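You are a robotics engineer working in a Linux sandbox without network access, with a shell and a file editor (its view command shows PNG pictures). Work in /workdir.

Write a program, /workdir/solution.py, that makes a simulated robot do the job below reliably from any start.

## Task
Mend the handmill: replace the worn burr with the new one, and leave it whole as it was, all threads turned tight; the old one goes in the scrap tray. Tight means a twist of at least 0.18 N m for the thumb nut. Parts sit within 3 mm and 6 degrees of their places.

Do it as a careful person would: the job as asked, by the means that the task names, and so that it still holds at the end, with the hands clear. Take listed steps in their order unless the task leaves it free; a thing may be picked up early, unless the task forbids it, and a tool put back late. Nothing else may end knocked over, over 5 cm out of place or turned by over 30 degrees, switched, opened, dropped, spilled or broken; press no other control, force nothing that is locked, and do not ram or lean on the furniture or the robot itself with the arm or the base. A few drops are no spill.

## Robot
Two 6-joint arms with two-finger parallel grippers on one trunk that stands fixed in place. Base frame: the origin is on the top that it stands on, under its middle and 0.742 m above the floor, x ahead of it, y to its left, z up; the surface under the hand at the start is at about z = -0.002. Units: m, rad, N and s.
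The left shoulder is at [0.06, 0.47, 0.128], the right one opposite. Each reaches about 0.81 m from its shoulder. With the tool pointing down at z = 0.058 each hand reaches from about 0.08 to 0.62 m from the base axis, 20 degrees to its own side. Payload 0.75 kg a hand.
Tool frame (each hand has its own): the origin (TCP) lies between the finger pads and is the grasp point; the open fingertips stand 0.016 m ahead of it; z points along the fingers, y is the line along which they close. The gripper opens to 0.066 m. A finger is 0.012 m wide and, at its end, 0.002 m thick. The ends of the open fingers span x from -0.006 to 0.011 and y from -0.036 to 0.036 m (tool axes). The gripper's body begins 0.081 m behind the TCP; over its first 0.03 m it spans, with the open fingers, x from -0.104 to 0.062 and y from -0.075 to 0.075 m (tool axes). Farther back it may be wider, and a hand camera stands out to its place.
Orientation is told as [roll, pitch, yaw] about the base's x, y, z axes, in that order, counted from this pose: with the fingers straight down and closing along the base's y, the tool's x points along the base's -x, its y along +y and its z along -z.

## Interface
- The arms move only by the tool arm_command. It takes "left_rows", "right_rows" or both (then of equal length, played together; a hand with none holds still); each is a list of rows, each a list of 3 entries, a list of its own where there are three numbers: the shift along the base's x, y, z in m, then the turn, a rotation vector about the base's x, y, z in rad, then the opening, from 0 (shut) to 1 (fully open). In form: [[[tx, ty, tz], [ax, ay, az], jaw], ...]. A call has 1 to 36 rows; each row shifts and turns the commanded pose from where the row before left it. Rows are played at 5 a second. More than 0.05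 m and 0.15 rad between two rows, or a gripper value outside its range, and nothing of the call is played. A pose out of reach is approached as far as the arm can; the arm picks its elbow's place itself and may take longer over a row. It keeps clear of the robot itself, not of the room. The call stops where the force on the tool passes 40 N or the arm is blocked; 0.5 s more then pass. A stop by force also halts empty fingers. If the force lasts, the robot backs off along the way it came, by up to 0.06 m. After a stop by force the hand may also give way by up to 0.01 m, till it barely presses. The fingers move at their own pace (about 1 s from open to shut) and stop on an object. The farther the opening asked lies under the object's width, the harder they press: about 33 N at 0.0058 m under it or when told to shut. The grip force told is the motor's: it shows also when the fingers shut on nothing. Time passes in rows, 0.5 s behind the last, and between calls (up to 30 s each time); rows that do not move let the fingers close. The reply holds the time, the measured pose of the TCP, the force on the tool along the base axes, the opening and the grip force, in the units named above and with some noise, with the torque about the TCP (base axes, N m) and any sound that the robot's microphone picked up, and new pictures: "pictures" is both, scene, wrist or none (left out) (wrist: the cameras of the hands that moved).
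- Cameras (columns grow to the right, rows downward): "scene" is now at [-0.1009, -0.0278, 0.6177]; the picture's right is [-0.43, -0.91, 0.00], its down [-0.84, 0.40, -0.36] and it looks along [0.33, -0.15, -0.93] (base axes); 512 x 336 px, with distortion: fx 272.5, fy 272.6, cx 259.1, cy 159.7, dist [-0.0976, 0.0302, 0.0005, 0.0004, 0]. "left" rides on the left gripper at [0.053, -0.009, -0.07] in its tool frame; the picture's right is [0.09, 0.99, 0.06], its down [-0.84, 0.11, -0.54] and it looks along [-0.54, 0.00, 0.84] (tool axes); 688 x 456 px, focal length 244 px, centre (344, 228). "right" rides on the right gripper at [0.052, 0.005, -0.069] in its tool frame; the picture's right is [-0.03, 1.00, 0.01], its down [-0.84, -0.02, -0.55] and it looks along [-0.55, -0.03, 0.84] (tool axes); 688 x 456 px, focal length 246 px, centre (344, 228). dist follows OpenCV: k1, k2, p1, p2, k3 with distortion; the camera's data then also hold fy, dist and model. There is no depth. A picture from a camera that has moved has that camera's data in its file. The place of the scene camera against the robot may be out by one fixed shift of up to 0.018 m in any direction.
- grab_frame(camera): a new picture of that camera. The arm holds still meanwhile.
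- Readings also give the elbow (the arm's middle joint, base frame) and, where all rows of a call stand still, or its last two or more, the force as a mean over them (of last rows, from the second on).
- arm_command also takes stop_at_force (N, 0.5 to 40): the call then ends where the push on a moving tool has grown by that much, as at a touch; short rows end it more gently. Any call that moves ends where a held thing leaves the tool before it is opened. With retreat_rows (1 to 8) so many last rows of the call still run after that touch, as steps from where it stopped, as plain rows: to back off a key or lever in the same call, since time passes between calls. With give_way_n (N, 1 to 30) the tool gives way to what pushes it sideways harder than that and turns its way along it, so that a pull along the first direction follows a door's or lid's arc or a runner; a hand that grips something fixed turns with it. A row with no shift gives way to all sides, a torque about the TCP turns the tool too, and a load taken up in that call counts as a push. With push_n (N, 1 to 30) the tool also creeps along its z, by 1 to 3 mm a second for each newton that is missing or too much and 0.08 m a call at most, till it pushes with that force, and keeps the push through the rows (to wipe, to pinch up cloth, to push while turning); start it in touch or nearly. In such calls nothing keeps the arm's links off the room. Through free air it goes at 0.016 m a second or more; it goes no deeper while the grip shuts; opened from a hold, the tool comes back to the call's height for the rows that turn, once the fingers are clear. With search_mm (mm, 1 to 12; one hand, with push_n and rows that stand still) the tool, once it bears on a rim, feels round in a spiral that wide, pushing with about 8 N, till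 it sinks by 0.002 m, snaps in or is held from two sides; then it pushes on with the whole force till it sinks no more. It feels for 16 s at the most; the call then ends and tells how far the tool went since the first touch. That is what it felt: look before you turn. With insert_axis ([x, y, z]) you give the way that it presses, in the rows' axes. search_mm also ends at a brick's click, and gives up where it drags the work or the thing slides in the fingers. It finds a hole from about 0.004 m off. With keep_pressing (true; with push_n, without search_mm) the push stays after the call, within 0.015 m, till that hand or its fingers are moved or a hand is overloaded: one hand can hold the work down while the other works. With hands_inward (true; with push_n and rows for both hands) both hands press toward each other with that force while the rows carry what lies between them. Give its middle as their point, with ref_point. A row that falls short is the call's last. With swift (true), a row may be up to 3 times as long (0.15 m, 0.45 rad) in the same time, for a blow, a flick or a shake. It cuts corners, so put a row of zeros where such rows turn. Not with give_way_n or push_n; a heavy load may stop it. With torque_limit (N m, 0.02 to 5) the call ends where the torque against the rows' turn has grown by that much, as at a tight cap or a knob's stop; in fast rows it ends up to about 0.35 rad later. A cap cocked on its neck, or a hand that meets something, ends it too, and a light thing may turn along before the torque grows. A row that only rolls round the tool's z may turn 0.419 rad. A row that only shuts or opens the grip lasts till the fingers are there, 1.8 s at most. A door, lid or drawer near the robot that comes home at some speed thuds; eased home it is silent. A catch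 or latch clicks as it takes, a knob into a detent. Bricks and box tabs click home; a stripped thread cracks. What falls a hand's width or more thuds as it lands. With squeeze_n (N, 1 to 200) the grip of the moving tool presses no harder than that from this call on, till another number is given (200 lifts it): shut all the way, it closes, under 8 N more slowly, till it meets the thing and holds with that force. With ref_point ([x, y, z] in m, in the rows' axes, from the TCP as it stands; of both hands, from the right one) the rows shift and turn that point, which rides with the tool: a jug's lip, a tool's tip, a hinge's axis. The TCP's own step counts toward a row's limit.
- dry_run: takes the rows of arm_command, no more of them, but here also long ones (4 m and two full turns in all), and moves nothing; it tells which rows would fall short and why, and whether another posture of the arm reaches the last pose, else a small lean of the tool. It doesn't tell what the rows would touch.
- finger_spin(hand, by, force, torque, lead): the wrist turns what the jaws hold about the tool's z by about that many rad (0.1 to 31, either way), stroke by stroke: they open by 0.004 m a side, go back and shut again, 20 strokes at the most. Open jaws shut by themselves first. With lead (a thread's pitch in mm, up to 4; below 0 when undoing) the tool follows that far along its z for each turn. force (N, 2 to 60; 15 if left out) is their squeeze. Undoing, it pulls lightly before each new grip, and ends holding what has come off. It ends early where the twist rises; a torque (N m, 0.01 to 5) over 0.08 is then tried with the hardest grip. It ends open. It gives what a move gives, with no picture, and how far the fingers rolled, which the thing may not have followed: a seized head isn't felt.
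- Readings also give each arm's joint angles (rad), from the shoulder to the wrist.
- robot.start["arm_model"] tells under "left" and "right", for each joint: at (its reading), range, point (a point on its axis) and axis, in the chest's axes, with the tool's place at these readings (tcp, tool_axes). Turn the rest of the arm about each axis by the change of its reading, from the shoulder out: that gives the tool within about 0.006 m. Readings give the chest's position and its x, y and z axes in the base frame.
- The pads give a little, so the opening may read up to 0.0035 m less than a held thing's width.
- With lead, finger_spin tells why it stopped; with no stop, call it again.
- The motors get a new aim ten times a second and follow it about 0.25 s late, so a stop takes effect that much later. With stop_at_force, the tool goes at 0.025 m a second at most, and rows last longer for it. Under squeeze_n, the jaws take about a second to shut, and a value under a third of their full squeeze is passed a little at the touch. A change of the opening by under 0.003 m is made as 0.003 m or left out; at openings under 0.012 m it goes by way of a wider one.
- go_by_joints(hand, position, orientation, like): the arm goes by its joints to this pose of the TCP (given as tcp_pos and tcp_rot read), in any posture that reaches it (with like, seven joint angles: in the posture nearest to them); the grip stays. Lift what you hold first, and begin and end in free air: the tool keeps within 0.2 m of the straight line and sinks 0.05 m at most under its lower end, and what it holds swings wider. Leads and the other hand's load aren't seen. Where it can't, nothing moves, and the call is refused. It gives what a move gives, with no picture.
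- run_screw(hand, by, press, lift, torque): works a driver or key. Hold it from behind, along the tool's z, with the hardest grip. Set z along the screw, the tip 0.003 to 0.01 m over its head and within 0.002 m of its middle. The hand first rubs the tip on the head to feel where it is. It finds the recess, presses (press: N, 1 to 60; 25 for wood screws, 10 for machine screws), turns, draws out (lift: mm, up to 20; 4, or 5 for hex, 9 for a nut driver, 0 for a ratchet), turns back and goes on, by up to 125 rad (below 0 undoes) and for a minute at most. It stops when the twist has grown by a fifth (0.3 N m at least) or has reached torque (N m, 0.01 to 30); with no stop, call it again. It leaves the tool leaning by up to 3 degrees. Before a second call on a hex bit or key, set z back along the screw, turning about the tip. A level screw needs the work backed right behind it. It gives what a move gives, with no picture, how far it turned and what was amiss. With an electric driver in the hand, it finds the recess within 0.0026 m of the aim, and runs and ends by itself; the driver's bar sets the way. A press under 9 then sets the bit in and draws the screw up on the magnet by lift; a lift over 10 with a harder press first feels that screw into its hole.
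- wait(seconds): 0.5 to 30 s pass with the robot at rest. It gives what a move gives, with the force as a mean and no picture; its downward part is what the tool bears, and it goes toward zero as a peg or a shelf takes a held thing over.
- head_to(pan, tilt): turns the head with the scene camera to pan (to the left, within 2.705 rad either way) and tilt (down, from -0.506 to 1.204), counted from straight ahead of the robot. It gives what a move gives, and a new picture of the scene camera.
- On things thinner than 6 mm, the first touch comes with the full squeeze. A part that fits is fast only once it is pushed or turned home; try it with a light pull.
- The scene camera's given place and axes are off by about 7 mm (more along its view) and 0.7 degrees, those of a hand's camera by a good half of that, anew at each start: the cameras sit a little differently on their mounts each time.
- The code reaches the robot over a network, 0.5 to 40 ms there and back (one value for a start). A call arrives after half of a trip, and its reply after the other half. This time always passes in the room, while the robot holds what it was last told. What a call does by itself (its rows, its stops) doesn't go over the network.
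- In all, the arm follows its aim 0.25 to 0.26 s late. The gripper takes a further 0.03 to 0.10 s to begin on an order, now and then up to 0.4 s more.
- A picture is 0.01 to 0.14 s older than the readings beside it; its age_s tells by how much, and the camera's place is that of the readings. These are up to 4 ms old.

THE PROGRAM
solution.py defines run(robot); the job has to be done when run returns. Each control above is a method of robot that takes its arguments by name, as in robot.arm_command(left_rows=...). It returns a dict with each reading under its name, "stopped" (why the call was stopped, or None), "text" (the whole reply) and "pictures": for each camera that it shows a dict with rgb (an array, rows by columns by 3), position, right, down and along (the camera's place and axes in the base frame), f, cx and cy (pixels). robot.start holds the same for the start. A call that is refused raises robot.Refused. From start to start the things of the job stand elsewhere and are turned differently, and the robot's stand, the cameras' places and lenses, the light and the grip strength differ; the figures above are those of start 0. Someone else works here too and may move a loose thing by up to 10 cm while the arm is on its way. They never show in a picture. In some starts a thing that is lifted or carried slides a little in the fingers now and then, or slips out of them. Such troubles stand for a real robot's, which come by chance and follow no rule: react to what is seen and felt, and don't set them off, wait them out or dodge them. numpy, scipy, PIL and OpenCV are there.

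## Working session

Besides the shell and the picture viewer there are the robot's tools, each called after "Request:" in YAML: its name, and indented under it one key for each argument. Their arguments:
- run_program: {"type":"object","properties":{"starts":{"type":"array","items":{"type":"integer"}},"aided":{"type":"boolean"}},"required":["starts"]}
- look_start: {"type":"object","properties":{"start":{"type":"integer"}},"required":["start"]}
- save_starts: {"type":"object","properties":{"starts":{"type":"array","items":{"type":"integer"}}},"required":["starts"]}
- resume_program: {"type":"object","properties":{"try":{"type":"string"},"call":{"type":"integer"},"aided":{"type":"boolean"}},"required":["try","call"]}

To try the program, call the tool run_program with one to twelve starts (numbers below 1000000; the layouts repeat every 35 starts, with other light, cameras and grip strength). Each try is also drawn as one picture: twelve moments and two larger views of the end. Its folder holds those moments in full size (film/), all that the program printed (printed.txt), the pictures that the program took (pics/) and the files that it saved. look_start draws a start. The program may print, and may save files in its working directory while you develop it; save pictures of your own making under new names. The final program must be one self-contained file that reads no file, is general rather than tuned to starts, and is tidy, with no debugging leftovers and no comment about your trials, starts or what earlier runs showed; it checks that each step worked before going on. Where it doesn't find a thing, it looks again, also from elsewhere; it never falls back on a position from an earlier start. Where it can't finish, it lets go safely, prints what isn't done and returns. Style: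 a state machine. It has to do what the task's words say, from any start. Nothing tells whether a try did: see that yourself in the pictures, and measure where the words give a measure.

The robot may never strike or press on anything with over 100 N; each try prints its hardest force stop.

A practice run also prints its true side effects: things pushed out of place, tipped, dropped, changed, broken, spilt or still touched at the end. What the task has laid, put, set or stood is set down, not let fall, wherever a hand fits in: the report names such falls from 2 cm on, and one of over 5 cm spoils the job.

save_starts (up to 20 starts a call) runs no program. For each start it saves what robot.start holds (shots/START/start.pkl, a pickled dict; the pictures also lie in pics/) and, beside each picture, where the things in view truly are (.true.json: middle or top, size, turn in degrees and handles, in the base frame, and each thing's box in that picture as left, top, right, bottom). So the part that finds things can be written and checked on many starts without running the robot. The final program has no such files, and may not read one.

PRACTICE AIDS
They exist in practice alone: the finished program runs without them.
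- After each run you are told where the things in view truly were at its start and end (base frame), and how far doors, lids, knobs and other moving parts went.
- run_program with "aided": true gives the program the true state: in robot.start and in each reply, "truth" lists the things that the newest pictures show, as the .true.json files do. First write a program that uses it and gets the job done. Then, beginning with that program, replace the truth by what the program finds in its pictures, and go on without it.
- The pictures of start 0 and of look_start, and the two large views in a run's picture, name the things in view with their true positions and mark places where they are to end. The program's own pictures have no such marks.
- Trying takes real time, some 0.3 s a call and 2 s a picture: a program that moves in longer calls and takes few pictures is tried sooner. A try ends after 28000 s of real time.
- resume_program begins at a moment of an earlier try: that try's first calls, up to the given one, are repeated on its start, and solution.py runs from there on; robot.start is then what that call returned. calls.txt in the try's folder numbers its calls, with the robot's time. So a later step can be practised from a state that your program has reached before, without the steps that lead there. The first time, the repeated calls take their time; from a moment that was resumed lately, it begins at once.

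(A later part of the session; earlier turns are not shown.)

View /workdir/pics/a.png

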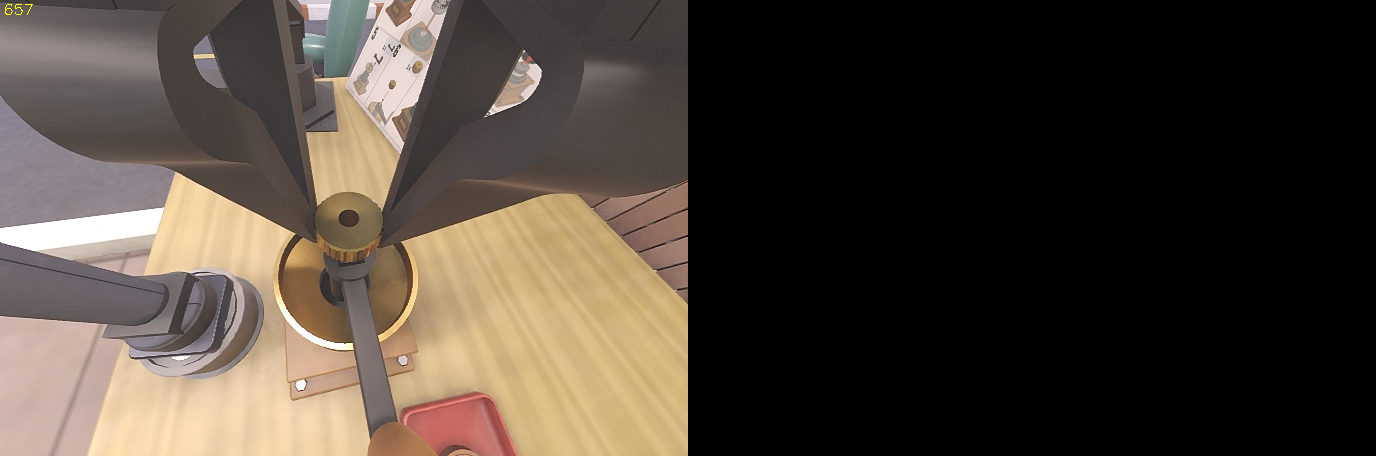

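```bash
cd /workdir && wc -l src/*.py && cat src/f_job.py
```

```text
  261 src/a_geom.py
  117 src/b_parts.py
  256 src/c_view.py
  289 src/d_arm.py
  568 src/e_bench.py
  503 src/f_job.py
 1994 total
# ---------------------------------------------------------------------------- the job

ASPECTS = ((0, 0.3, 0.25), (0.6, 0.25, 0.21), (-0.6, 0.25, 0.21), (0, 0.7, 0.2), (0, 0.05, 0.2))
TIGHT = 0.18
CRANK_LEAD = 0.03
PITCH = 1.15 * MM / (2 * np.pi)
NUDGES = MM * np.array([(0, 0), (0, 0), (1.8, 0), (-1.8, 0), (0, 1.8), (0, -1.8),
                        (2.5, 2.5), (-2.5, -2.5), (2.5, -2.5), (-2.5, 2.5)])


class Job:
    """The state machine. Each state does one step, checks it, and returns the next state."""

    def __init__(self, robot):
        self.bench = bench = Bench(robot)
        self.pilots = {side: Pilot(bench, arm) for side, arm in bench.arms.items()}
        upper = [bench.nut, bench.crank, bench.hopper, bench.runner]
        self.moves = ([(part, ON_TABLE) for part in upper] + [(bench.worn, IN_TRAY)]
                      + [(part, ON_MILL) for part in [bench.new] + upper[::-1]])
        self.part, self.goal = bench.new, None
        self.grip = None
        self.troubles = self.approaches = self.inspections = 0

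    @property
    def pilot(self):
        return self.pilots[self.part.side]

    @property
    def arm(self):
        return self.pilot.arm

    def run(self):
        state = self.survey
        while state:
            try:
                state = state()
            except Trouble as trouble:
                print(f"Trouble: {trouble}.")
                self.troubles += 1
                if isinstance(trouble, Slipped):
                    self.bench.note_lost(self.part)
                    self.arm.load = None
                elif isinstance(trouble, Hindered) and state in (self.approach, self.take):
                    self.pilot.shunned.append(self.at_grip())
                state = self.recover if self.troubles < len(NUDGES) - 1 else self.give_up

    # States

    def survey(self):
        """Finds the mill, the tray and the new burr, and measures both arms against the mill."""
        bench = self.bench
        view = bench.spot_mill()
        spotted = bench.calibration.mill
        bench.map_table(view, spotted)
        for side in ("left", "right"):
            self.take_turn()
            pilot, seen = self.pilots[side], 0
            for aspect in ASPECTS:
                pilot.face_mill(*aspect)
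                seen += bench.first_look(pilot.arm)
            if seen < 3:
                raise Trouble(f"the {side} camera does not make out the mill")
        bench.map_table(view, spotted)
        self.take_turn()
        bench.map_table(bench.scene(), bench.calibration.mill)
        self.locate()
        bench.table.seen &= ~bench.table.near(bench.new.pose, 0.04)
        return self.choose

    def choose(self):
        """Turns to the next move."""
        if not self.moves:
            return self.inspect
        self.part, self.goal = self.moves[0]
        self.troubles = self.approaches = 0
        self.take_turn(self.part.home)
        return self.seek if self.part is self.bench.crank and self.over_spindle() else self.approach

    def seek(self):
        """Looks for a part that may have moved: first on the mill, if it was there last."""
        bench, part, views = self.bench, self.part, []
        for aspect in ASPECTS[:3] if self.over_spindle(0.2) and (self.height() > 60 or self.troubles > 1) else ():
            self.take_turn(part.home)
            self.pilot.face_mill(*aspect)
            views.append(self.look())
            if bench.find_on_spindle(part, views[-1]):
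                if part is bench.crank:
                    bench.runner.pose = turn(z=heading(part.pose))
                return self.approach
        self.locate(bench.find_lodged(part, views) if views else NO_FIT)
        if part.place == LODGED and bench.crank.place == ON_MILL:
            later = self.moves[2:] if self.goal == ON_TABLE else [(bench.crank, ON_MILL), (part, ON_MILL)]
            self.moves = [(bench.crank, ON_TABLE), (part, ON_TABLE), *later]
            return self.choose
        return self.approach

    def approach(self):
        """Brings the open fingers over the part and sees that it is still there."""
        bench, part = self.bench, self.part
        self.approaches += 1
        if self.approaches > 14:
            return self.give_up
        self.choose_grip()
        self.arm.open(part.hold.opening)
        self.pilot.travel(self.at_grip(self.hover()))
        view = self.look()
        if not (bench.measure(part, view, 0.008) or part.place == ON_TABLE and bench.measure(part, view, 0.024)):
            if not part.landmark:
                bench.note_lost(part)
            raise Trouble(f"the {part.name} is not where it was")
        if part in (bench.nut, bench.new) and part.missed and part.place == ON_TABLE and part.tipped in (0, np.pi):
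            pose = bench.turned_over(part, view)
            if pose is not None:
                part.pose, part.tipped = pose, np.pi - part.tipped
                return self.approach
        return self.take

    def take(self):
        """Closes the fingers on the part."""
        bench, arm, part = self.bench, self.arm, self.part
        arm.settle(self.at_grip(self.hover() - 0.012), 2 * MM, 4 * MM)
        arm.glide(self.at_grip(0.008))
        if not bench.measure(part, self.look()):
            raise Trouble(f"the {part.name} is not between the fingers")
        if part is bench.nut and part.place == ON_MILL:
            return self.screw_down if self.goal == ON_MILL else self.unscrew
        if part.hold.tips[2] < 0 and part.place != ON_MILL:
            arm.touch_down(self.at_grip(0.009))
        else:
            arm.settle(self.at_grip())
        self.squeeze()
        self.hold()
        return self.align if part is bench.crank and bench.nut.place == ON_MILL else self.lift

    def unscrew(self):
        """Undoes the nut stroke by stroke, until it follows a light pull."""
        bench, arm, nut = self.bench, self.arm, self.part
        angle = self.stroke(undoing=True)[1]
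        for count in range(int(90 / angle)):
            self.regrip_nut(look=count % 3 == 2)
            arm.screw(bench.calibration.mill, angle, angle * PITCH)
            nut.pose = shift(z=angle * PITCH) @ nut.pose
            low = arm.pose()
            arm.glide(shift(z=0.011) @ low, learn=False)
            if arm.pose()[2, 3] > low[2, 3] + 0.005:
                bench.note(nut, ON_MILL, arm.pose() @ inverse(self.grip))
                self.hold()
                return self.lift
            arm.glide(low, learn=False)
            arm.open(nut.hold.opening)
            arm.roll(angle)
        raise Trouble("the thumb nut does not come off")

    def lift(self):
        """Draws the part straight up, off the spindle if it is on it."""
        rise = 0.04
        if self.over_spindle():
            rise = (SPINDLE_TOP + 20 - self.height()) * self.bench.unit
        goal = shift(z=rise) @ self.arm.pose()
        self.arm.glide(goal, learn=False)
        if self.arm.pose()[2, 3] < goal[2, 3] - 0.008 - 0.15 * rise:
            self.arm.glide(self.arm.pose(), learn=False)
            raise Trouble(f"the {self.part.name} does not come up")
        self.arm.settle(goal, 6 * MM, 6 * MM)
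        self.see_load()
        if self.part.astray or self.goal == ON_TABLE:
            return self.park
        return self.scrap if self.goal == IN_TRAY else self.mount

    def park(self):
        """Sets the part down on a bare place of the table, more upright if it had tipped over."""
        view = self.bench.scene()
        view.blockers = self.bench.solids()
        self.set_down(self.pilot.plan_parking(self.part, TableMap(view, self.bench.level)))
        return self.release

    def scrap(self):
        """Sets the worn burr down in the middle of the tray."""
        middle = shift(*self.locate_tray()[:2, 3], self.bench.level + 0.004)
        tools = [middle @ way @ inverse(self.part.pose) for way in circle(24)]
        self.set_down(self.pilot.easiest(tools) @ self.part.pose)
        return self.release

    def mount(self):
        """Threads the part on the spindle and feels it down to its seat."""
        bench, arm, part = self.bench, self.arm, self.part
        way = self.pilot.seating(part, inverse(part.pose), bench.columns())[1]
        if part is bench.nut:
            way = turn(z=heading(self.stroke(undoing=False)[0] @ part.pose))
        if part is bench.crank:
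            way = turn(z=wrap(heading(bench.runner.pose), np.pi / 2))

        def tool(height, nudge=(0, 0)):
            return shift(*nudge) @ bench.on_spindle(height) @ way @ inverse(part.pose)

        self.pilot.travel(tool(SPINDLE_TOP + 20))
        for gate in part.gates:
            for nudge in NUDGES:
                arm.settle(tool(gate + 10), 1.5 * MM, 3 * MM)
                self.see_load()
                arm.settle(tool(gate + 4, nudge), 0.8 * MM, 3 * MM)
                if part is bench.nut:
                    arm.glide(tool(gate - 7, NUDGES[self.troubles]), 0.003, learn=False)
                    return self.start_thread
                arm.glide(tool(gate - 12, nudge), 0.003, learn=False)
                if self.height() > gate - 5:
                    arm.wiggle(tool(gate - 12, nudge))
                if self.height() < gate - 4.5:
                    break
                arm.glide(shift(z=0.008) @ arm.pose(), learn=False)
            else:
                raise Trouble(f"the {part.name} does not go on")
        if self.height() > part.seat + 1.5:
            arm.wiggle(tool(part.seat - 5))
        return self.align if part is bench.crank else self.release

    def align(self):
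        """Turns the crank to point the way it did, less what the nut will drag it along."""
        for _ in range(3):
            askew = heading(inverse(self.bench.calibration.mill) @ self.bench.pose(self.part)) - CRANK_LEAD
            if abs(askew) > 0.01:
                self.arm.screw(self.bench.calibration.mill, -askew, step=0.05)
        return self.release

    def start_thread(self):
        """Gives the nut its first turn, and pulls lightly to feel that the thread has taken."""
        arm, angle = self.arm, self.stroke(undoing=False)[1]
        arm.screw(self.bench.calibration.mill, -angle, -angle * PITCH, torque_limit=0.2)
        low, height = arm.pose(), self.height()
        arm.glide(shift(z=0.011) @ low, learn=False)
        if arm.pose()[2, 3] > low[2, 3] + 0.005:
            raise Trouble("the thumb nut has not caught its thread")
        arm.glide(low, learn=False)
        arm.open(self.part.hold.opening)
        self.bench.note(self.part, ON_MILL, self.bench.on_spindle(height))
        arm.roll(-angle)
        return self.screw_down

    def screw_down(self):
        """Runs the nut down stroke by stroke until it bears on the crank."""
        arm, nut = self.arm, self.part
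        self.grip, angle = self.stroke(undoing=False)
        for count in range(int(90 / angle)):
            self.regrip_nut(look=count % 3 == 0)
            start = arm.joints()[5]
            bears = arm.screw(self.bench.calibration.mill, -angle, -angle * PITCH, torque_limit=0.1)
            turned = start - arm.joints()[5]
            nut.pose = shift(z=-turned * PITCH) @ nut.pose
            arm.open(nut.hold.opening)
            arm.roll(-turned)
            if bears and self.height() < nut.seat + 3:
                return self.tighten
        raise Trouble("the thumb nut does not come to bear")

    def tighten(self):
        """Turns the nut on in small steps until its twist is well over what is asked."""
        def twist():
            self.arm.screw(self.bench.calibration.mill, -0.025)
            return self.arm.twist()

        friction = np.median([twist() for _ in range(7)])
        self.regrip_nut(look=True)
        twists, most = [0, 0], 0
        while most < 1.75 * TIGHT and len(twists) < 38:
            twists.append(twist() - friction)
            most = max(most, np.mean(twists[-3:]))
        if most < 1.35 * TIGHT:
            raise Trouble("the thumb nut is not tight yet")
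        print(f"The thumb nut took a twist of {most:.2f} N m.")
        return self.release

    def release(self):
        """Lets go of the part and lifts the fingers over it."""
        arm, part = self.arm, self.part
        arm.glide(arm.pose(), learn=False)
        self.bench.note(part, LOST if part.astray else self.goal, self.bench.pose(part))
        if part.astray:
            self.back_off()
            return self.seek
        arm.open(part.hold.opening)
        arm.glide(shift(z=self.hover()) @ arm.pose())
        return self.check

    def check(self):
        """Sees that the part stays where it belongs."""
        bench, part = self.bench, self.part
        if not bench.measure(part, self.look(), 0.008):
            bench.note_lost(part)
            raise Trouble(f"the {part.name} did not stay where it was put")
        if part.place == ON_MILL and not self.seated(part):
            raise Trouble(f"the {part.name} is not on its seat")
        if part.place == IN_TRAY and apart(self.locate_tray(), part.pose) > 0.028:
            raise Trouble(f"the {part.name} is not in the scrap tray")
        self.moves.pop(0)
        return self.choose

    def inspect(self):
        """Looks the whole mill over. The crank may have turned along with the nut."""
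        bench = self.bench
        self.part, self.moves = bench.crank, [(bench.crank, ON_MILL), (bench.nut, ON_MILL)]
        self.seek()
        if self.seated(bench.crank):
            self.moves = []
            return self.finish
        self.inspections += 1
        return self.approach if self.inspections < 3 else self.finish

    def recover(self):
        """Gets the hand clear and takes the move up again."""
        if self.goal is None:
            return self.survey
        if self.arm.load:
            return self.lift
        self.back_off()
        return self.seek if self.part.place == LOST else self.approach

    def give_up(self):
        """Sets down what the hand holds, and lets go."""
        self.goal = ON_TABLE
        with suppress(Trouble):
            if self.arm.load:
                self.lift()
                self.park()
                self.release()
        with suppress(Trouble):
            if self.arm.load:
                self.arm.touch_down(self.arm.pose(), 0.3)
        with suppress(Trouble):
            self.back_off()
        return self.finish

    def finish(self):
        """Draws both hands back and tells how things stand."""
        for pilot in self.pilots.values():
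            with suppress(Trouble):
                pilot.rest()
        for part, goal in self.moves:
            print(f"Not done: putting the {part.name} {goal}; it is {part.place}.")
        if not self.moves:
            print("The handmill is mended.")

    # Steps that the states share

    def take_turn(self, side=None):
        """Gives the part to the hand on that side, and draws back any other."""
        self.part.side = side or self.part.side
        for pilot in self.pilots.values():
            if pilot.arm.side != side:
                pilot.rest()

    def choose_grip(self):
        """The usual grip if that will do; else any, of either hand, that can set the part down anew."""
        part = self.part
        if part is self.bench.nut and part.place == ON_MILL:
            self.grip = self.stroke(undoing=self.goal != ON_MILL)[0]
            return
        choices = [] if part.tipped else [(part.home, part.holds[:1])]
        if part.place != ON_MILL:
            choices += [(side, part.holds[1:]) for side in sorted(self.pilots, key=lambda side: side != part.home)]
        for side, holds in choices:
            _, grip, hold = min(((*self.pilots[side].plan_grip(part, hold), hold) for hold in holds),
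                                key=lambda plan: plan[0])
            if grip is not None:
                self.grip, part.hold = grip, hold
                return self.take_turn(side)
        if part.place != ON_MILL:
            self.bench.note_lost(part)
        raise Trouble(f"there is no way to grip the {part.name}")

    def back_off(self):
        self.arm.open(self.part.hold.opening)
        with suppress(Trouble):
            self.arm.glide(self.arm.pose() @ shift(z=-0.03), learn=False)

    def look(self):
        """A view from the hand, set right by the mill unless the refitted hopper covers that."""
        bench = self.bench
        view = bench.hand_view(self.arm)
        if self.over_spindle() and (bench.hopper.landmark or bench.hopper.place != ON_MILL):
            bench.sight_mill(self.arm, view, bench.calibration.mill)
        return view

    def guesses(self):
        """Places to look for the part: where it was, what has changed or resembles it, and round the mill."""
        bench, part = self.bench, self.part
        if self.goal:
            yield from [bench.middle(part)[:2]] * (not self.over_spindle(0.07))
            self.take_turn()
            view = bench.scene()
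            view.blockers = bench.solids(part)
            yield from islice(TableMap(view, bench.level + 0.01).changes(bench.table), 3)
        for head in HEAD_POSES[:1] if self.goal else HEAD_POSES:
            self.take_turn()
            for fit in bench.candidates(part, bench.scene(head), (0.2, 0), (0.24, 0.42))[:2]:
                yield fit.pose[:2, 3]
        for way in circle(5):
            yield apply(bench.calibration.mill @ way, [0, 0.12, 0])[:2]
        yield from np.array([(0.1, 0.27), (0.28, 0.3), (0.1, -0.27), (0.33, -0.3)])

    def locate(self, best=NO_FIT):
        """Looks for the part on the table, with the hand that is nearer to each place, until it is sure."""
        bench, part, guesses = self.bench, self.part, self.guesses()
        while best.quality < SURE + 0.1 and (guess := next(guesses, None)) is not None:
            self.take_turn(min(self.pilots, key=lambda side: norm(self.pilots[side].chain.points[0, :2] - guess)
                               - 0.1 * (side == part.home)))
            with suppress(Trouble):
                self.pilot.face_table(*guess)
                best = ranked([best, bench.find_on_table(part, bench.hand_view(self.arm), guess)])[0]
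        if best.quality < SURE - 0.05:
            raise Trouble(f"the {part.name} is not to be seen")
        bench.note_found(part, best.pose)

    def locate_tray(self):
        """Looks at the tray from the hand: where it was last, else where the scene camera finds it."""
        bench = self.bench
        for head in (None, *HEAD_POSES):
            if bench.find_tray(bench.scene(head)) if head else bench.tray is not None:
                self.pilot.face_table(*bench.tray[:2, 3])
                if bench.find_tray(bench.hand_view(self.arm)):
                    return bench.tray
        raise Trouble("the scrap tray is not to be seen")

    def hover(self):
        """The rise from the grip that takes the fingertips well over the part."""
        pose = self.bench.pose(self.part)
        tips = apply(pose @ self.grip, FINGERTIPS)
        return 0.02 + max(top - tips[2] for x, y, radius, top in self.bench.footprint(self.part, pose)
                          if norm(tips[:2] - [x, y]) < radius + 0.025)

    def at_grip(self, rise=0.0):
        """The tool's pose so far over its grip: straight over it, or drawn back if the part is astray."""
        pose = self.bench.pose(self.part)
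        tool = pose @ self.grip
        if self.part.astray:
            return tool @ shift(z=-rise)
        return frame((upright(pose) @ self.grip)[:3, :3], tool[:3, 3] + [0, 0, rise])

    def height(self):
        """The height of the part's foot, in the mill's mm."""
        return (self.bench.pose(self.part)[2, 3] - self.bench.level) / self.bench.unit

    def over_spindle(self, within=0.025):
        return apart(self.bench.pose(self.part), self.bench.calibration.mill) < within

    def seated(self, part):
        bench = self.bench
        askew = wrap(heading(part.pose), 2 * np.pi / part.ways) if part in (bench.new, bench.crank) else 0
        clamped = part is bench.crank and bench.nut.place == ON_MILL
        off, droop = (3.6 * MM, 0.17) if part is bench.crank else (2.8 * MM, 0.07)
        return abs(askew) < 0.085 and (clamped or norm(part.pose[:3, 3]) < off and lean(part.pose) < droop)

    def squeeze(self):
        self.arm.shut()
        slack = self.part.hold.width * self.bench.unit - self.arm.gap()
        if not -1.5 * MM < slack < 4.5 * MM or self.arm.gap() < 0.3 * MM:
            raise Trouble(f"the fingers missed the {self.part.name}")

    def hold(self):
        """Notes the part as held, in the middle between the pads."""
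        part = self.part
        self.bench.note(part, IN_HAND, self.bench.pose(part))
        part.pose = shift(y=-(part.pose @ self.grip)[1, 3]) @ part.pose
        part.landmark, self.arm.load = False, part

    def see_load(self):
        """Measures how the part sits in the fingers. If it has slid far, its hold is no longer the usual one."""
        part, view = self.part, self.look()
        any(self.bench.measure(part, view, reach) for reach in (0.005, 0.015, 0.045))
        slide = offset(part.pose @ self.grip @ shift(*FINGERTIPS), shift(*FINGERTIPS))
        if abs(slide[1]) > 0.4 or norm(slide[3:]) > 9 * MM:
            part.hold, self.grip = replace(part.hold), inverse(part.pose)
            raise Trouble(f"the {part.name} has slid in the fingers")

    def set_down(self, pose):
        """Lowers the part at a pose until what is under it holds the hand back."""
        arm, part = self.arm, self.part
        self.pilot.travel(shift(z=0.03) @ pose @ inverse(part.pose))
        self.see_load()
        arm.touch_down(shift(z=0.01) @ pose @ inverse(part.pose))

    def stroke(self, undoing):
        """The grip on the nut from which the wrist has the longest free turn, and that turn."""
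        bench, pilot = self.bench, self.pilot
        seat, columns = bench.on_spindle(bench.nut.seat), bench.columns(bench.nut, bench.crank)
        angles = pilot.chain.bearing(seat[:3, 3]) - heading(seat) + span(2.8, 0.1)
        grips = [pilot.grip(bench.nut.hold, turn(z=angle)) for angle in angles]
        barred = [-1, *np.flatnonzero([pilot.strain(seat @ grip, columns) == np.inf for grip in grips]), len(grips)]
        first, last = max(zip(np.add(barred, 1), np.subtract(barred[1:], 1)), key=lambda run: run[1] - run[0])
        if last - first < 10:
            raise Trouble("there is no room to turn the thumb nut")
        return grips[first if undoing else last], angles[last] - angles[first]

    def regrip_nut(self, look):
        nut = self.part
        if look:
            self.bench.measure(nut, self.look())
        nut.pose = shift(z=np.clip(nut.pose[2, 3], 0, (SPINDLE_TOP - nut.seat) * self.bench.unit))
        self.arm.settle(self.at_grip())
        self.squeeze()


def run(robot):
    Job(robot).run()
```

```bash
cd /workdir && cat src/b_parts.py && diff src/b_parts.py /tmp/src_032/b_parts.py
```

```text
# ---------------------------------------------------------------------------- the mill

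SPINDLE_TOP, HOPPER_TOP = 183.0, 84.2
MILL_BASE = placed(
    Board(oblong(75.1, 68.2, 0), oblong(75.1, 68.2, 8.3)),
    Block(square(53.6, 8.3), square(53.6, 62.0)),
    Board(square(58.8, 61.2), square(58.8, 63.6)),
    Turned((46.5, 63.6), (46.5, 67.2), (44.5, 69.5), (30.1, 69.5), (30.1, 73.3), (27, 76.5), (0, 76.5),
           faint=(2, 5)),
    Block(square(7.3, 76.5), square(7.3, 81.3)),
    Block(square(7.3, 81.3), square(6.1, 85.0)),
    Turned((3.8, 85.0), (3.8, 182.0), (2.8, SPINDLE_TOP), (0, SPINDLE_TOP), faint=(0, 1)))
BURR = placed(
    Turned((0, 0), (27.1, 0), (27.1, 12.4), (9, 12.4), faint=(3,)),
    Hole(square(8.1, 0), square(8.1, 12.4)))
RUNNER = placed(
    Turned((0, 0), (27.2, 0), (27.2, 8.0), (11.7, 13.0), (11.7, 72.5), (0, 72.5)),
    Block(square(6.8, 72.5), square(6.8, 82.2)),
    Block(square(6.8, 82.2), square(5.4, 84.1)),
    Turned((4.6, 84.1)))
HOPPER = placed(
    Turned((30.7, 0), (34.9, 0), (34.9, 34.6), (22.8, 44.3), (22.8, 52.9), (45.4, 69.7), (45.4, HOPPER_TOP),
           (42.4, HOPPER_TOP), (42.4, 71.8), (19.2, 54.1), (0, 44.0)))
CRANK = (placed(Turned((0, 0), (14.5, 0), (14.5, 12.5), (8, 12.5), (8, 0), faint=(3, 4)),
                Hole(square(7.1, 0), square(7.1, 12.5)))
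         + placed(Board(oblong(41, 6.7, 0), oblong(41, 6.7, 4.7)), x=50.5)
         + placed(Turned((5.7, 4.7), (5.7, 11.2), (10.5, 16.8), (11.9, 32.2), (10.8, 41.1), (0, 44.5),
                         faint=(1, 3)), x=82.9))
NUT = placed(Turned((0, 0), (4.4, 0), (9.2, 0), (9.2, 3.8), (14.5, 3.8), (14.5, 15.2), (14.1, 15.5), (4.4, 15.5),
                    (0, 15.5)))

ON_MILL, IN_HAND, ON_TABLE = "on the mill", "in a hand", "on the table"
IN_TRAY, LODGED, LOST = "in the scrap tray", "lodged beside the spindle", "not found"


@dataclass
class Hold:
    """A way to grip a part, from several sides round an upright line through it. Lengths are in mm."""
    width: float              # what lies between the pads
    tips: tuple               # where the middle of the fingertips goes, from the foot of the line
    tilts: list               # how far the fingers may point forward from the line, rad
    sides: int = 24
    x: float = 0.0            # where the line is
    beyond: float = 0.0       # how much farther the tips go, the way the fingers point
    play: float = 17.0        # how much wider the fingers are opened

    @property
    def opening(self):
        return min(self.width + self.play, 66) * MM


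@dataclass(eq=False)
class Part:
    """A loose part of the mill. Lengths are in the mm of its pieces."""
    name: str
    home: str                 # the side of the hand that takes it off the mill and puts it back
    pieces: list
    bulk: tuple               # upright columns that it fills: x, radius and top
    ways: int                 # how many ways round it fits
    seat: float               # height of its foot on the mill
    gates: tuple              # heights of its foot where it has to slip over something
    rests: tuple              # the turns about its x at which it can come to rest, rad
    holds: tuple              # the usual way to grip it, then others for when it has strayed
    nooks: tuple = ()         # where on the mill it can lodge: radius and height of its middle, most slant
    landmark: bool = False    # it still sits exactly as the maker put it
    missed: tuple = ()        # the places where it has been dropped or looked for in vain
    tipped: float = 0.0       # the one of its rests in which it was seen last
    hold: Hold = None         # the one of its holds that is in use
    side: str = "right"       # the side of the hand that works on it now
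    place: str = ON_MILL
    pose: np.ndarray = field(default_factory=frame)    # against its seat, the tool or the room

    def __post_init__(self):
        self.hold = self.holds[0]

    @property
    def astray(self):
        """It has to be set down anew before its usual hold will do."""
        return self.hold is not self.holds[0]


def make_parts():
    burr = dict(pieces=BURR, bulk=((0, 27, 12.4),), ways=4, seat=76.5, gates=(SPINDLE_TOP, 85), rests=(0, np.pi / 2),
                nooks=((33, 82, 0.3), (43, 78, 0.3), (53, 73, 0.3)),
                holds=(Hold(54.2, (3.5, 0, 5.8), [0.68]), Hold(54.2, (0, 0, 6.2), span(2.4, 0.2), beyond=5)))
    return (Part("thumb nut", "left", NUT, bulk=((0, 14.4, 15.5),), ways=12,
                 seat=174.1, gates=(SPINDLE_TOP,), rests=(0, np.pi / 2, np.pi), nooks=((23, 143, 3),),
                 holds=(Hold(28.8, (-1.5, 0, 3.5), [0.0]),
                        Hold(28.8, (0, 0, 9.6), span(3.12, 0.12), 12, beyond=5.5, play=11))),
            Part("crank", "left", CRANK, bulk=((0, 14.5, 12.5), (40, 14.5, 5), (83, 12, 44.5)), ways=1,
                 seat=161.7, gates=(SPINDLE_TOP, 173), rests=(0, 1.4, -1.4),
                 holds=(Hold(13.4, (0, 0, -2), [0.2], 2, x=27),
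                        Hold(23.4, (0, 0, 27), span(1.5, 0.15), 12, x=82.9, beyond=8),
                        Hold(29.0, (0, 0, 6.2), span(0.9, 0.15), 2, beyond=6))),
            Part("hopper", "left", HOPPER, bulk=((0, 45.4, HOPPER_TOP),), ways=12,
                 seat=69.5, gates=(SPINDLE_TOP, 98, 78), rests=(0, 1.42, np.pi), landmark=True,
                 holds=(Hold(3.0, (0, 44, 74), [0.35]), Hold(4.0, (0, 44, 80), span(0.9, 0.15), beyond=7),
                        Hold(4.2, (0, 32.8, 6), [2.3, 2.45, -2.3, -2.45], beyond=10))),
            Part("runner", "right", RUNNER, bulk=((0, 27, 13), (0, 12, 84.1)), ways=4,
                 seat=88.9, gates=(SPINDLE_TOP, 97), rests=(0, 1.82), landmark=True,
                 holds=(Hold(23.0, (4, 0, 44), [0.5]), Hold(23.0, (0, 0, 42), span(1.8, 0.15), beyond=9))),
            Part("worn burr", "right", landmark=True, **burr),
            Part("new burr", "right", place=LOST, **burr))


class Trouble(Exception):
    """A step did not work out."""


class Slipped(Trouble):
    """The part is no longer in the fingers."""


class Hindered(Trouble):
    """An arm cannot get where it is to go."""


22c22
<     Turned((30.7, 0), (34.9, 0), (34.9, 34.6), (22.8, 44.3), (22.8, 52.9), (45.4, 69.7), (45.4, HOPPER_TOP),
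---
>     Turned((34.9, 0), (34.9, 34.6), (22.8, 44.3), (22.8, 52.9), (45.4, 69.7), (45.4, HOPPER_TOP),
29c29
< NUT = placed(Turned((0, 0), (4.4, 0), (9.2, 0), (9.2, 3.8), (14.5, 3.8), (14.5, 15.2), (14.1, 15.5), (4.4, 15.5),
---
> NUT = placed(Turned((0, 0), (4.1, 0), (10, 0), (10, 5.3), (14.5, 5.3), (14.5, 14.3), (13.7, 15.5), (4.1, 15.5),
33c33
< IN_TRAY, LODGED, LOST = "in the scrap tray", "lodged beside the spindle", "not found"
---
> IN_TRAY, LOST = "in the scrap tray", "not found"
44,45d43
<     beyond: float = 0.0       # how much farther the tips go, the way the fingers point
<     play: float = 17.0        # how much wider the fingers are opened
49c47
<         return min(self.width + self.play, 66) * MM
---
>         return min(self.width + 17, 66) * MM
63,64c61
<     holds: tuple              # the usual way to grip it, then others for when it has strayed
<     nooks: tuple = ()         # where on the mill it can lodge: radius and height of its middle, most slant
---
>     holds: tuple              # how it is gripped as a rule, and when astray
66d62
<     missed: tuple = ()        # the places where it has been dropped or looked for in vain
68c64
<     hold: Hold = None         # the one of its holds that is in use
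---
>     astray: bool = False      # it has to be set down anew before its usual grip will do
73,75d68
<     def __post_init__(self):
<         self.hold = self.holds[0]
< 
77,79c70,71
<     def astray(self):
<         """It has to be set down anew before its usual hold will do."""
<         return self.hold is not self.holds[0]
---
>     def hold(self):
>         return self.holds[self.astray]
84,85c76
<                 nooks=((33, 82, 0.3), (43, 78, 0.3), (53, 73, 0.3)),
<                 holds=(Hold(54.2, (3.5, 0, 5.8), [0.68]), Hold(54.2, (0, 0, 6.2), span(2.4, 0.2), beyond=5)))
---
>                 holds=(Hold(54.2, (3.5, 0, 5.8), [0.68]), Hold(54.2, (5, 0, 6.2), [0.7, 0.9, 1.25, 1.6, 2.42])))
87,89c78,79
<                  seat=174.1, gates=(SPINDLE_TOP,), rests=(0, np.pi / 2, np.pi), nooks=((23, 143, 3),),
<                  holds=(Hold(28.8, (-1.5, 0, 3.5), [0.0]),
<                         Hold(28.8, (0, 0, 9.6), span(3.12, 0.12), 12, beyond=5.5, play=11))),
---
>                  seat=174.1, gates=(SPINDLE_TOP,), rests=(0, np.pi / 2, np.pi),
>                  holds=(Hold(28.8, (-1.5, 0, 3.5), [0.0]), Hold(28.8, (4, 0, 9.5), span(2.4, 0.12), sides=12))),
91,94c81,83
<                  seat=161.7, gates=(SPINDLE_TOP, 173), rests=(0, 1.4, -1.4),
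<                  holds=(Hold(13.4, (0, 0, -2), [0.2], 2, x=27),
<                         Hold(23.4, (0, 0, 27), span(1.5, 0.15), 12, x=82.9, beyond=8),
<                         Hold(29.0, (0, 0, 6.2), span(0.9, 0.15), 2, beyond=6))),
---
>                  seat=161.7, gates=(SPINDLE_TOP, 173), rests=(0, 1.35, -1.35),
>                  holds=(Hold(13.4, (0, 0, -2), [0.2], sides=2, x=27),
>                         Hold(23.4, (6, 0, 25), span(1.5, 0.15), sides=4, x=82.9))),
96,98c85,86
<                  seat=69.5, gates=(SPINDLE_TOP, 98, 78), rests=(0, 1.42, np.pi), landmark=True,
<                  holds=(Hold(3.0, (0, 44, 74), [0.35]), Hold(4.0, (0, 44, 80), span(0.9, 0.15), beyond=7),
<                         Hold(4.2, (0, 32.8, 6), [2.3, 2.45, -2.3, -2.45], beyond=10))),
---
>                  seat=69.5, gates=(SPINDLE_TOP, 98, 78), rests=(0, 1.42), landmark=True,
>                  holds=(Hold(3.0, (0, 44, 74), [0.35]), Hold(4.0, (3, 44, 74), span(0.9, 0.15)))),
101c89
<                  holds=(Hold(23.0, (4, 0, 44), [0.5]), Hold(23.0, (0, 0, 42), span(1.8, 0.15), beyond=9))),
---
>                  holds=(Hold(23.0, (4, 0, 44), [0.5]), Hold(23.0, (7, 0, 40), span(1.8, 0.15)))),
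112,115d99
< 
< 
< class Hindered(Trouble):
<     """An arm cannot get where it is to go."""
```

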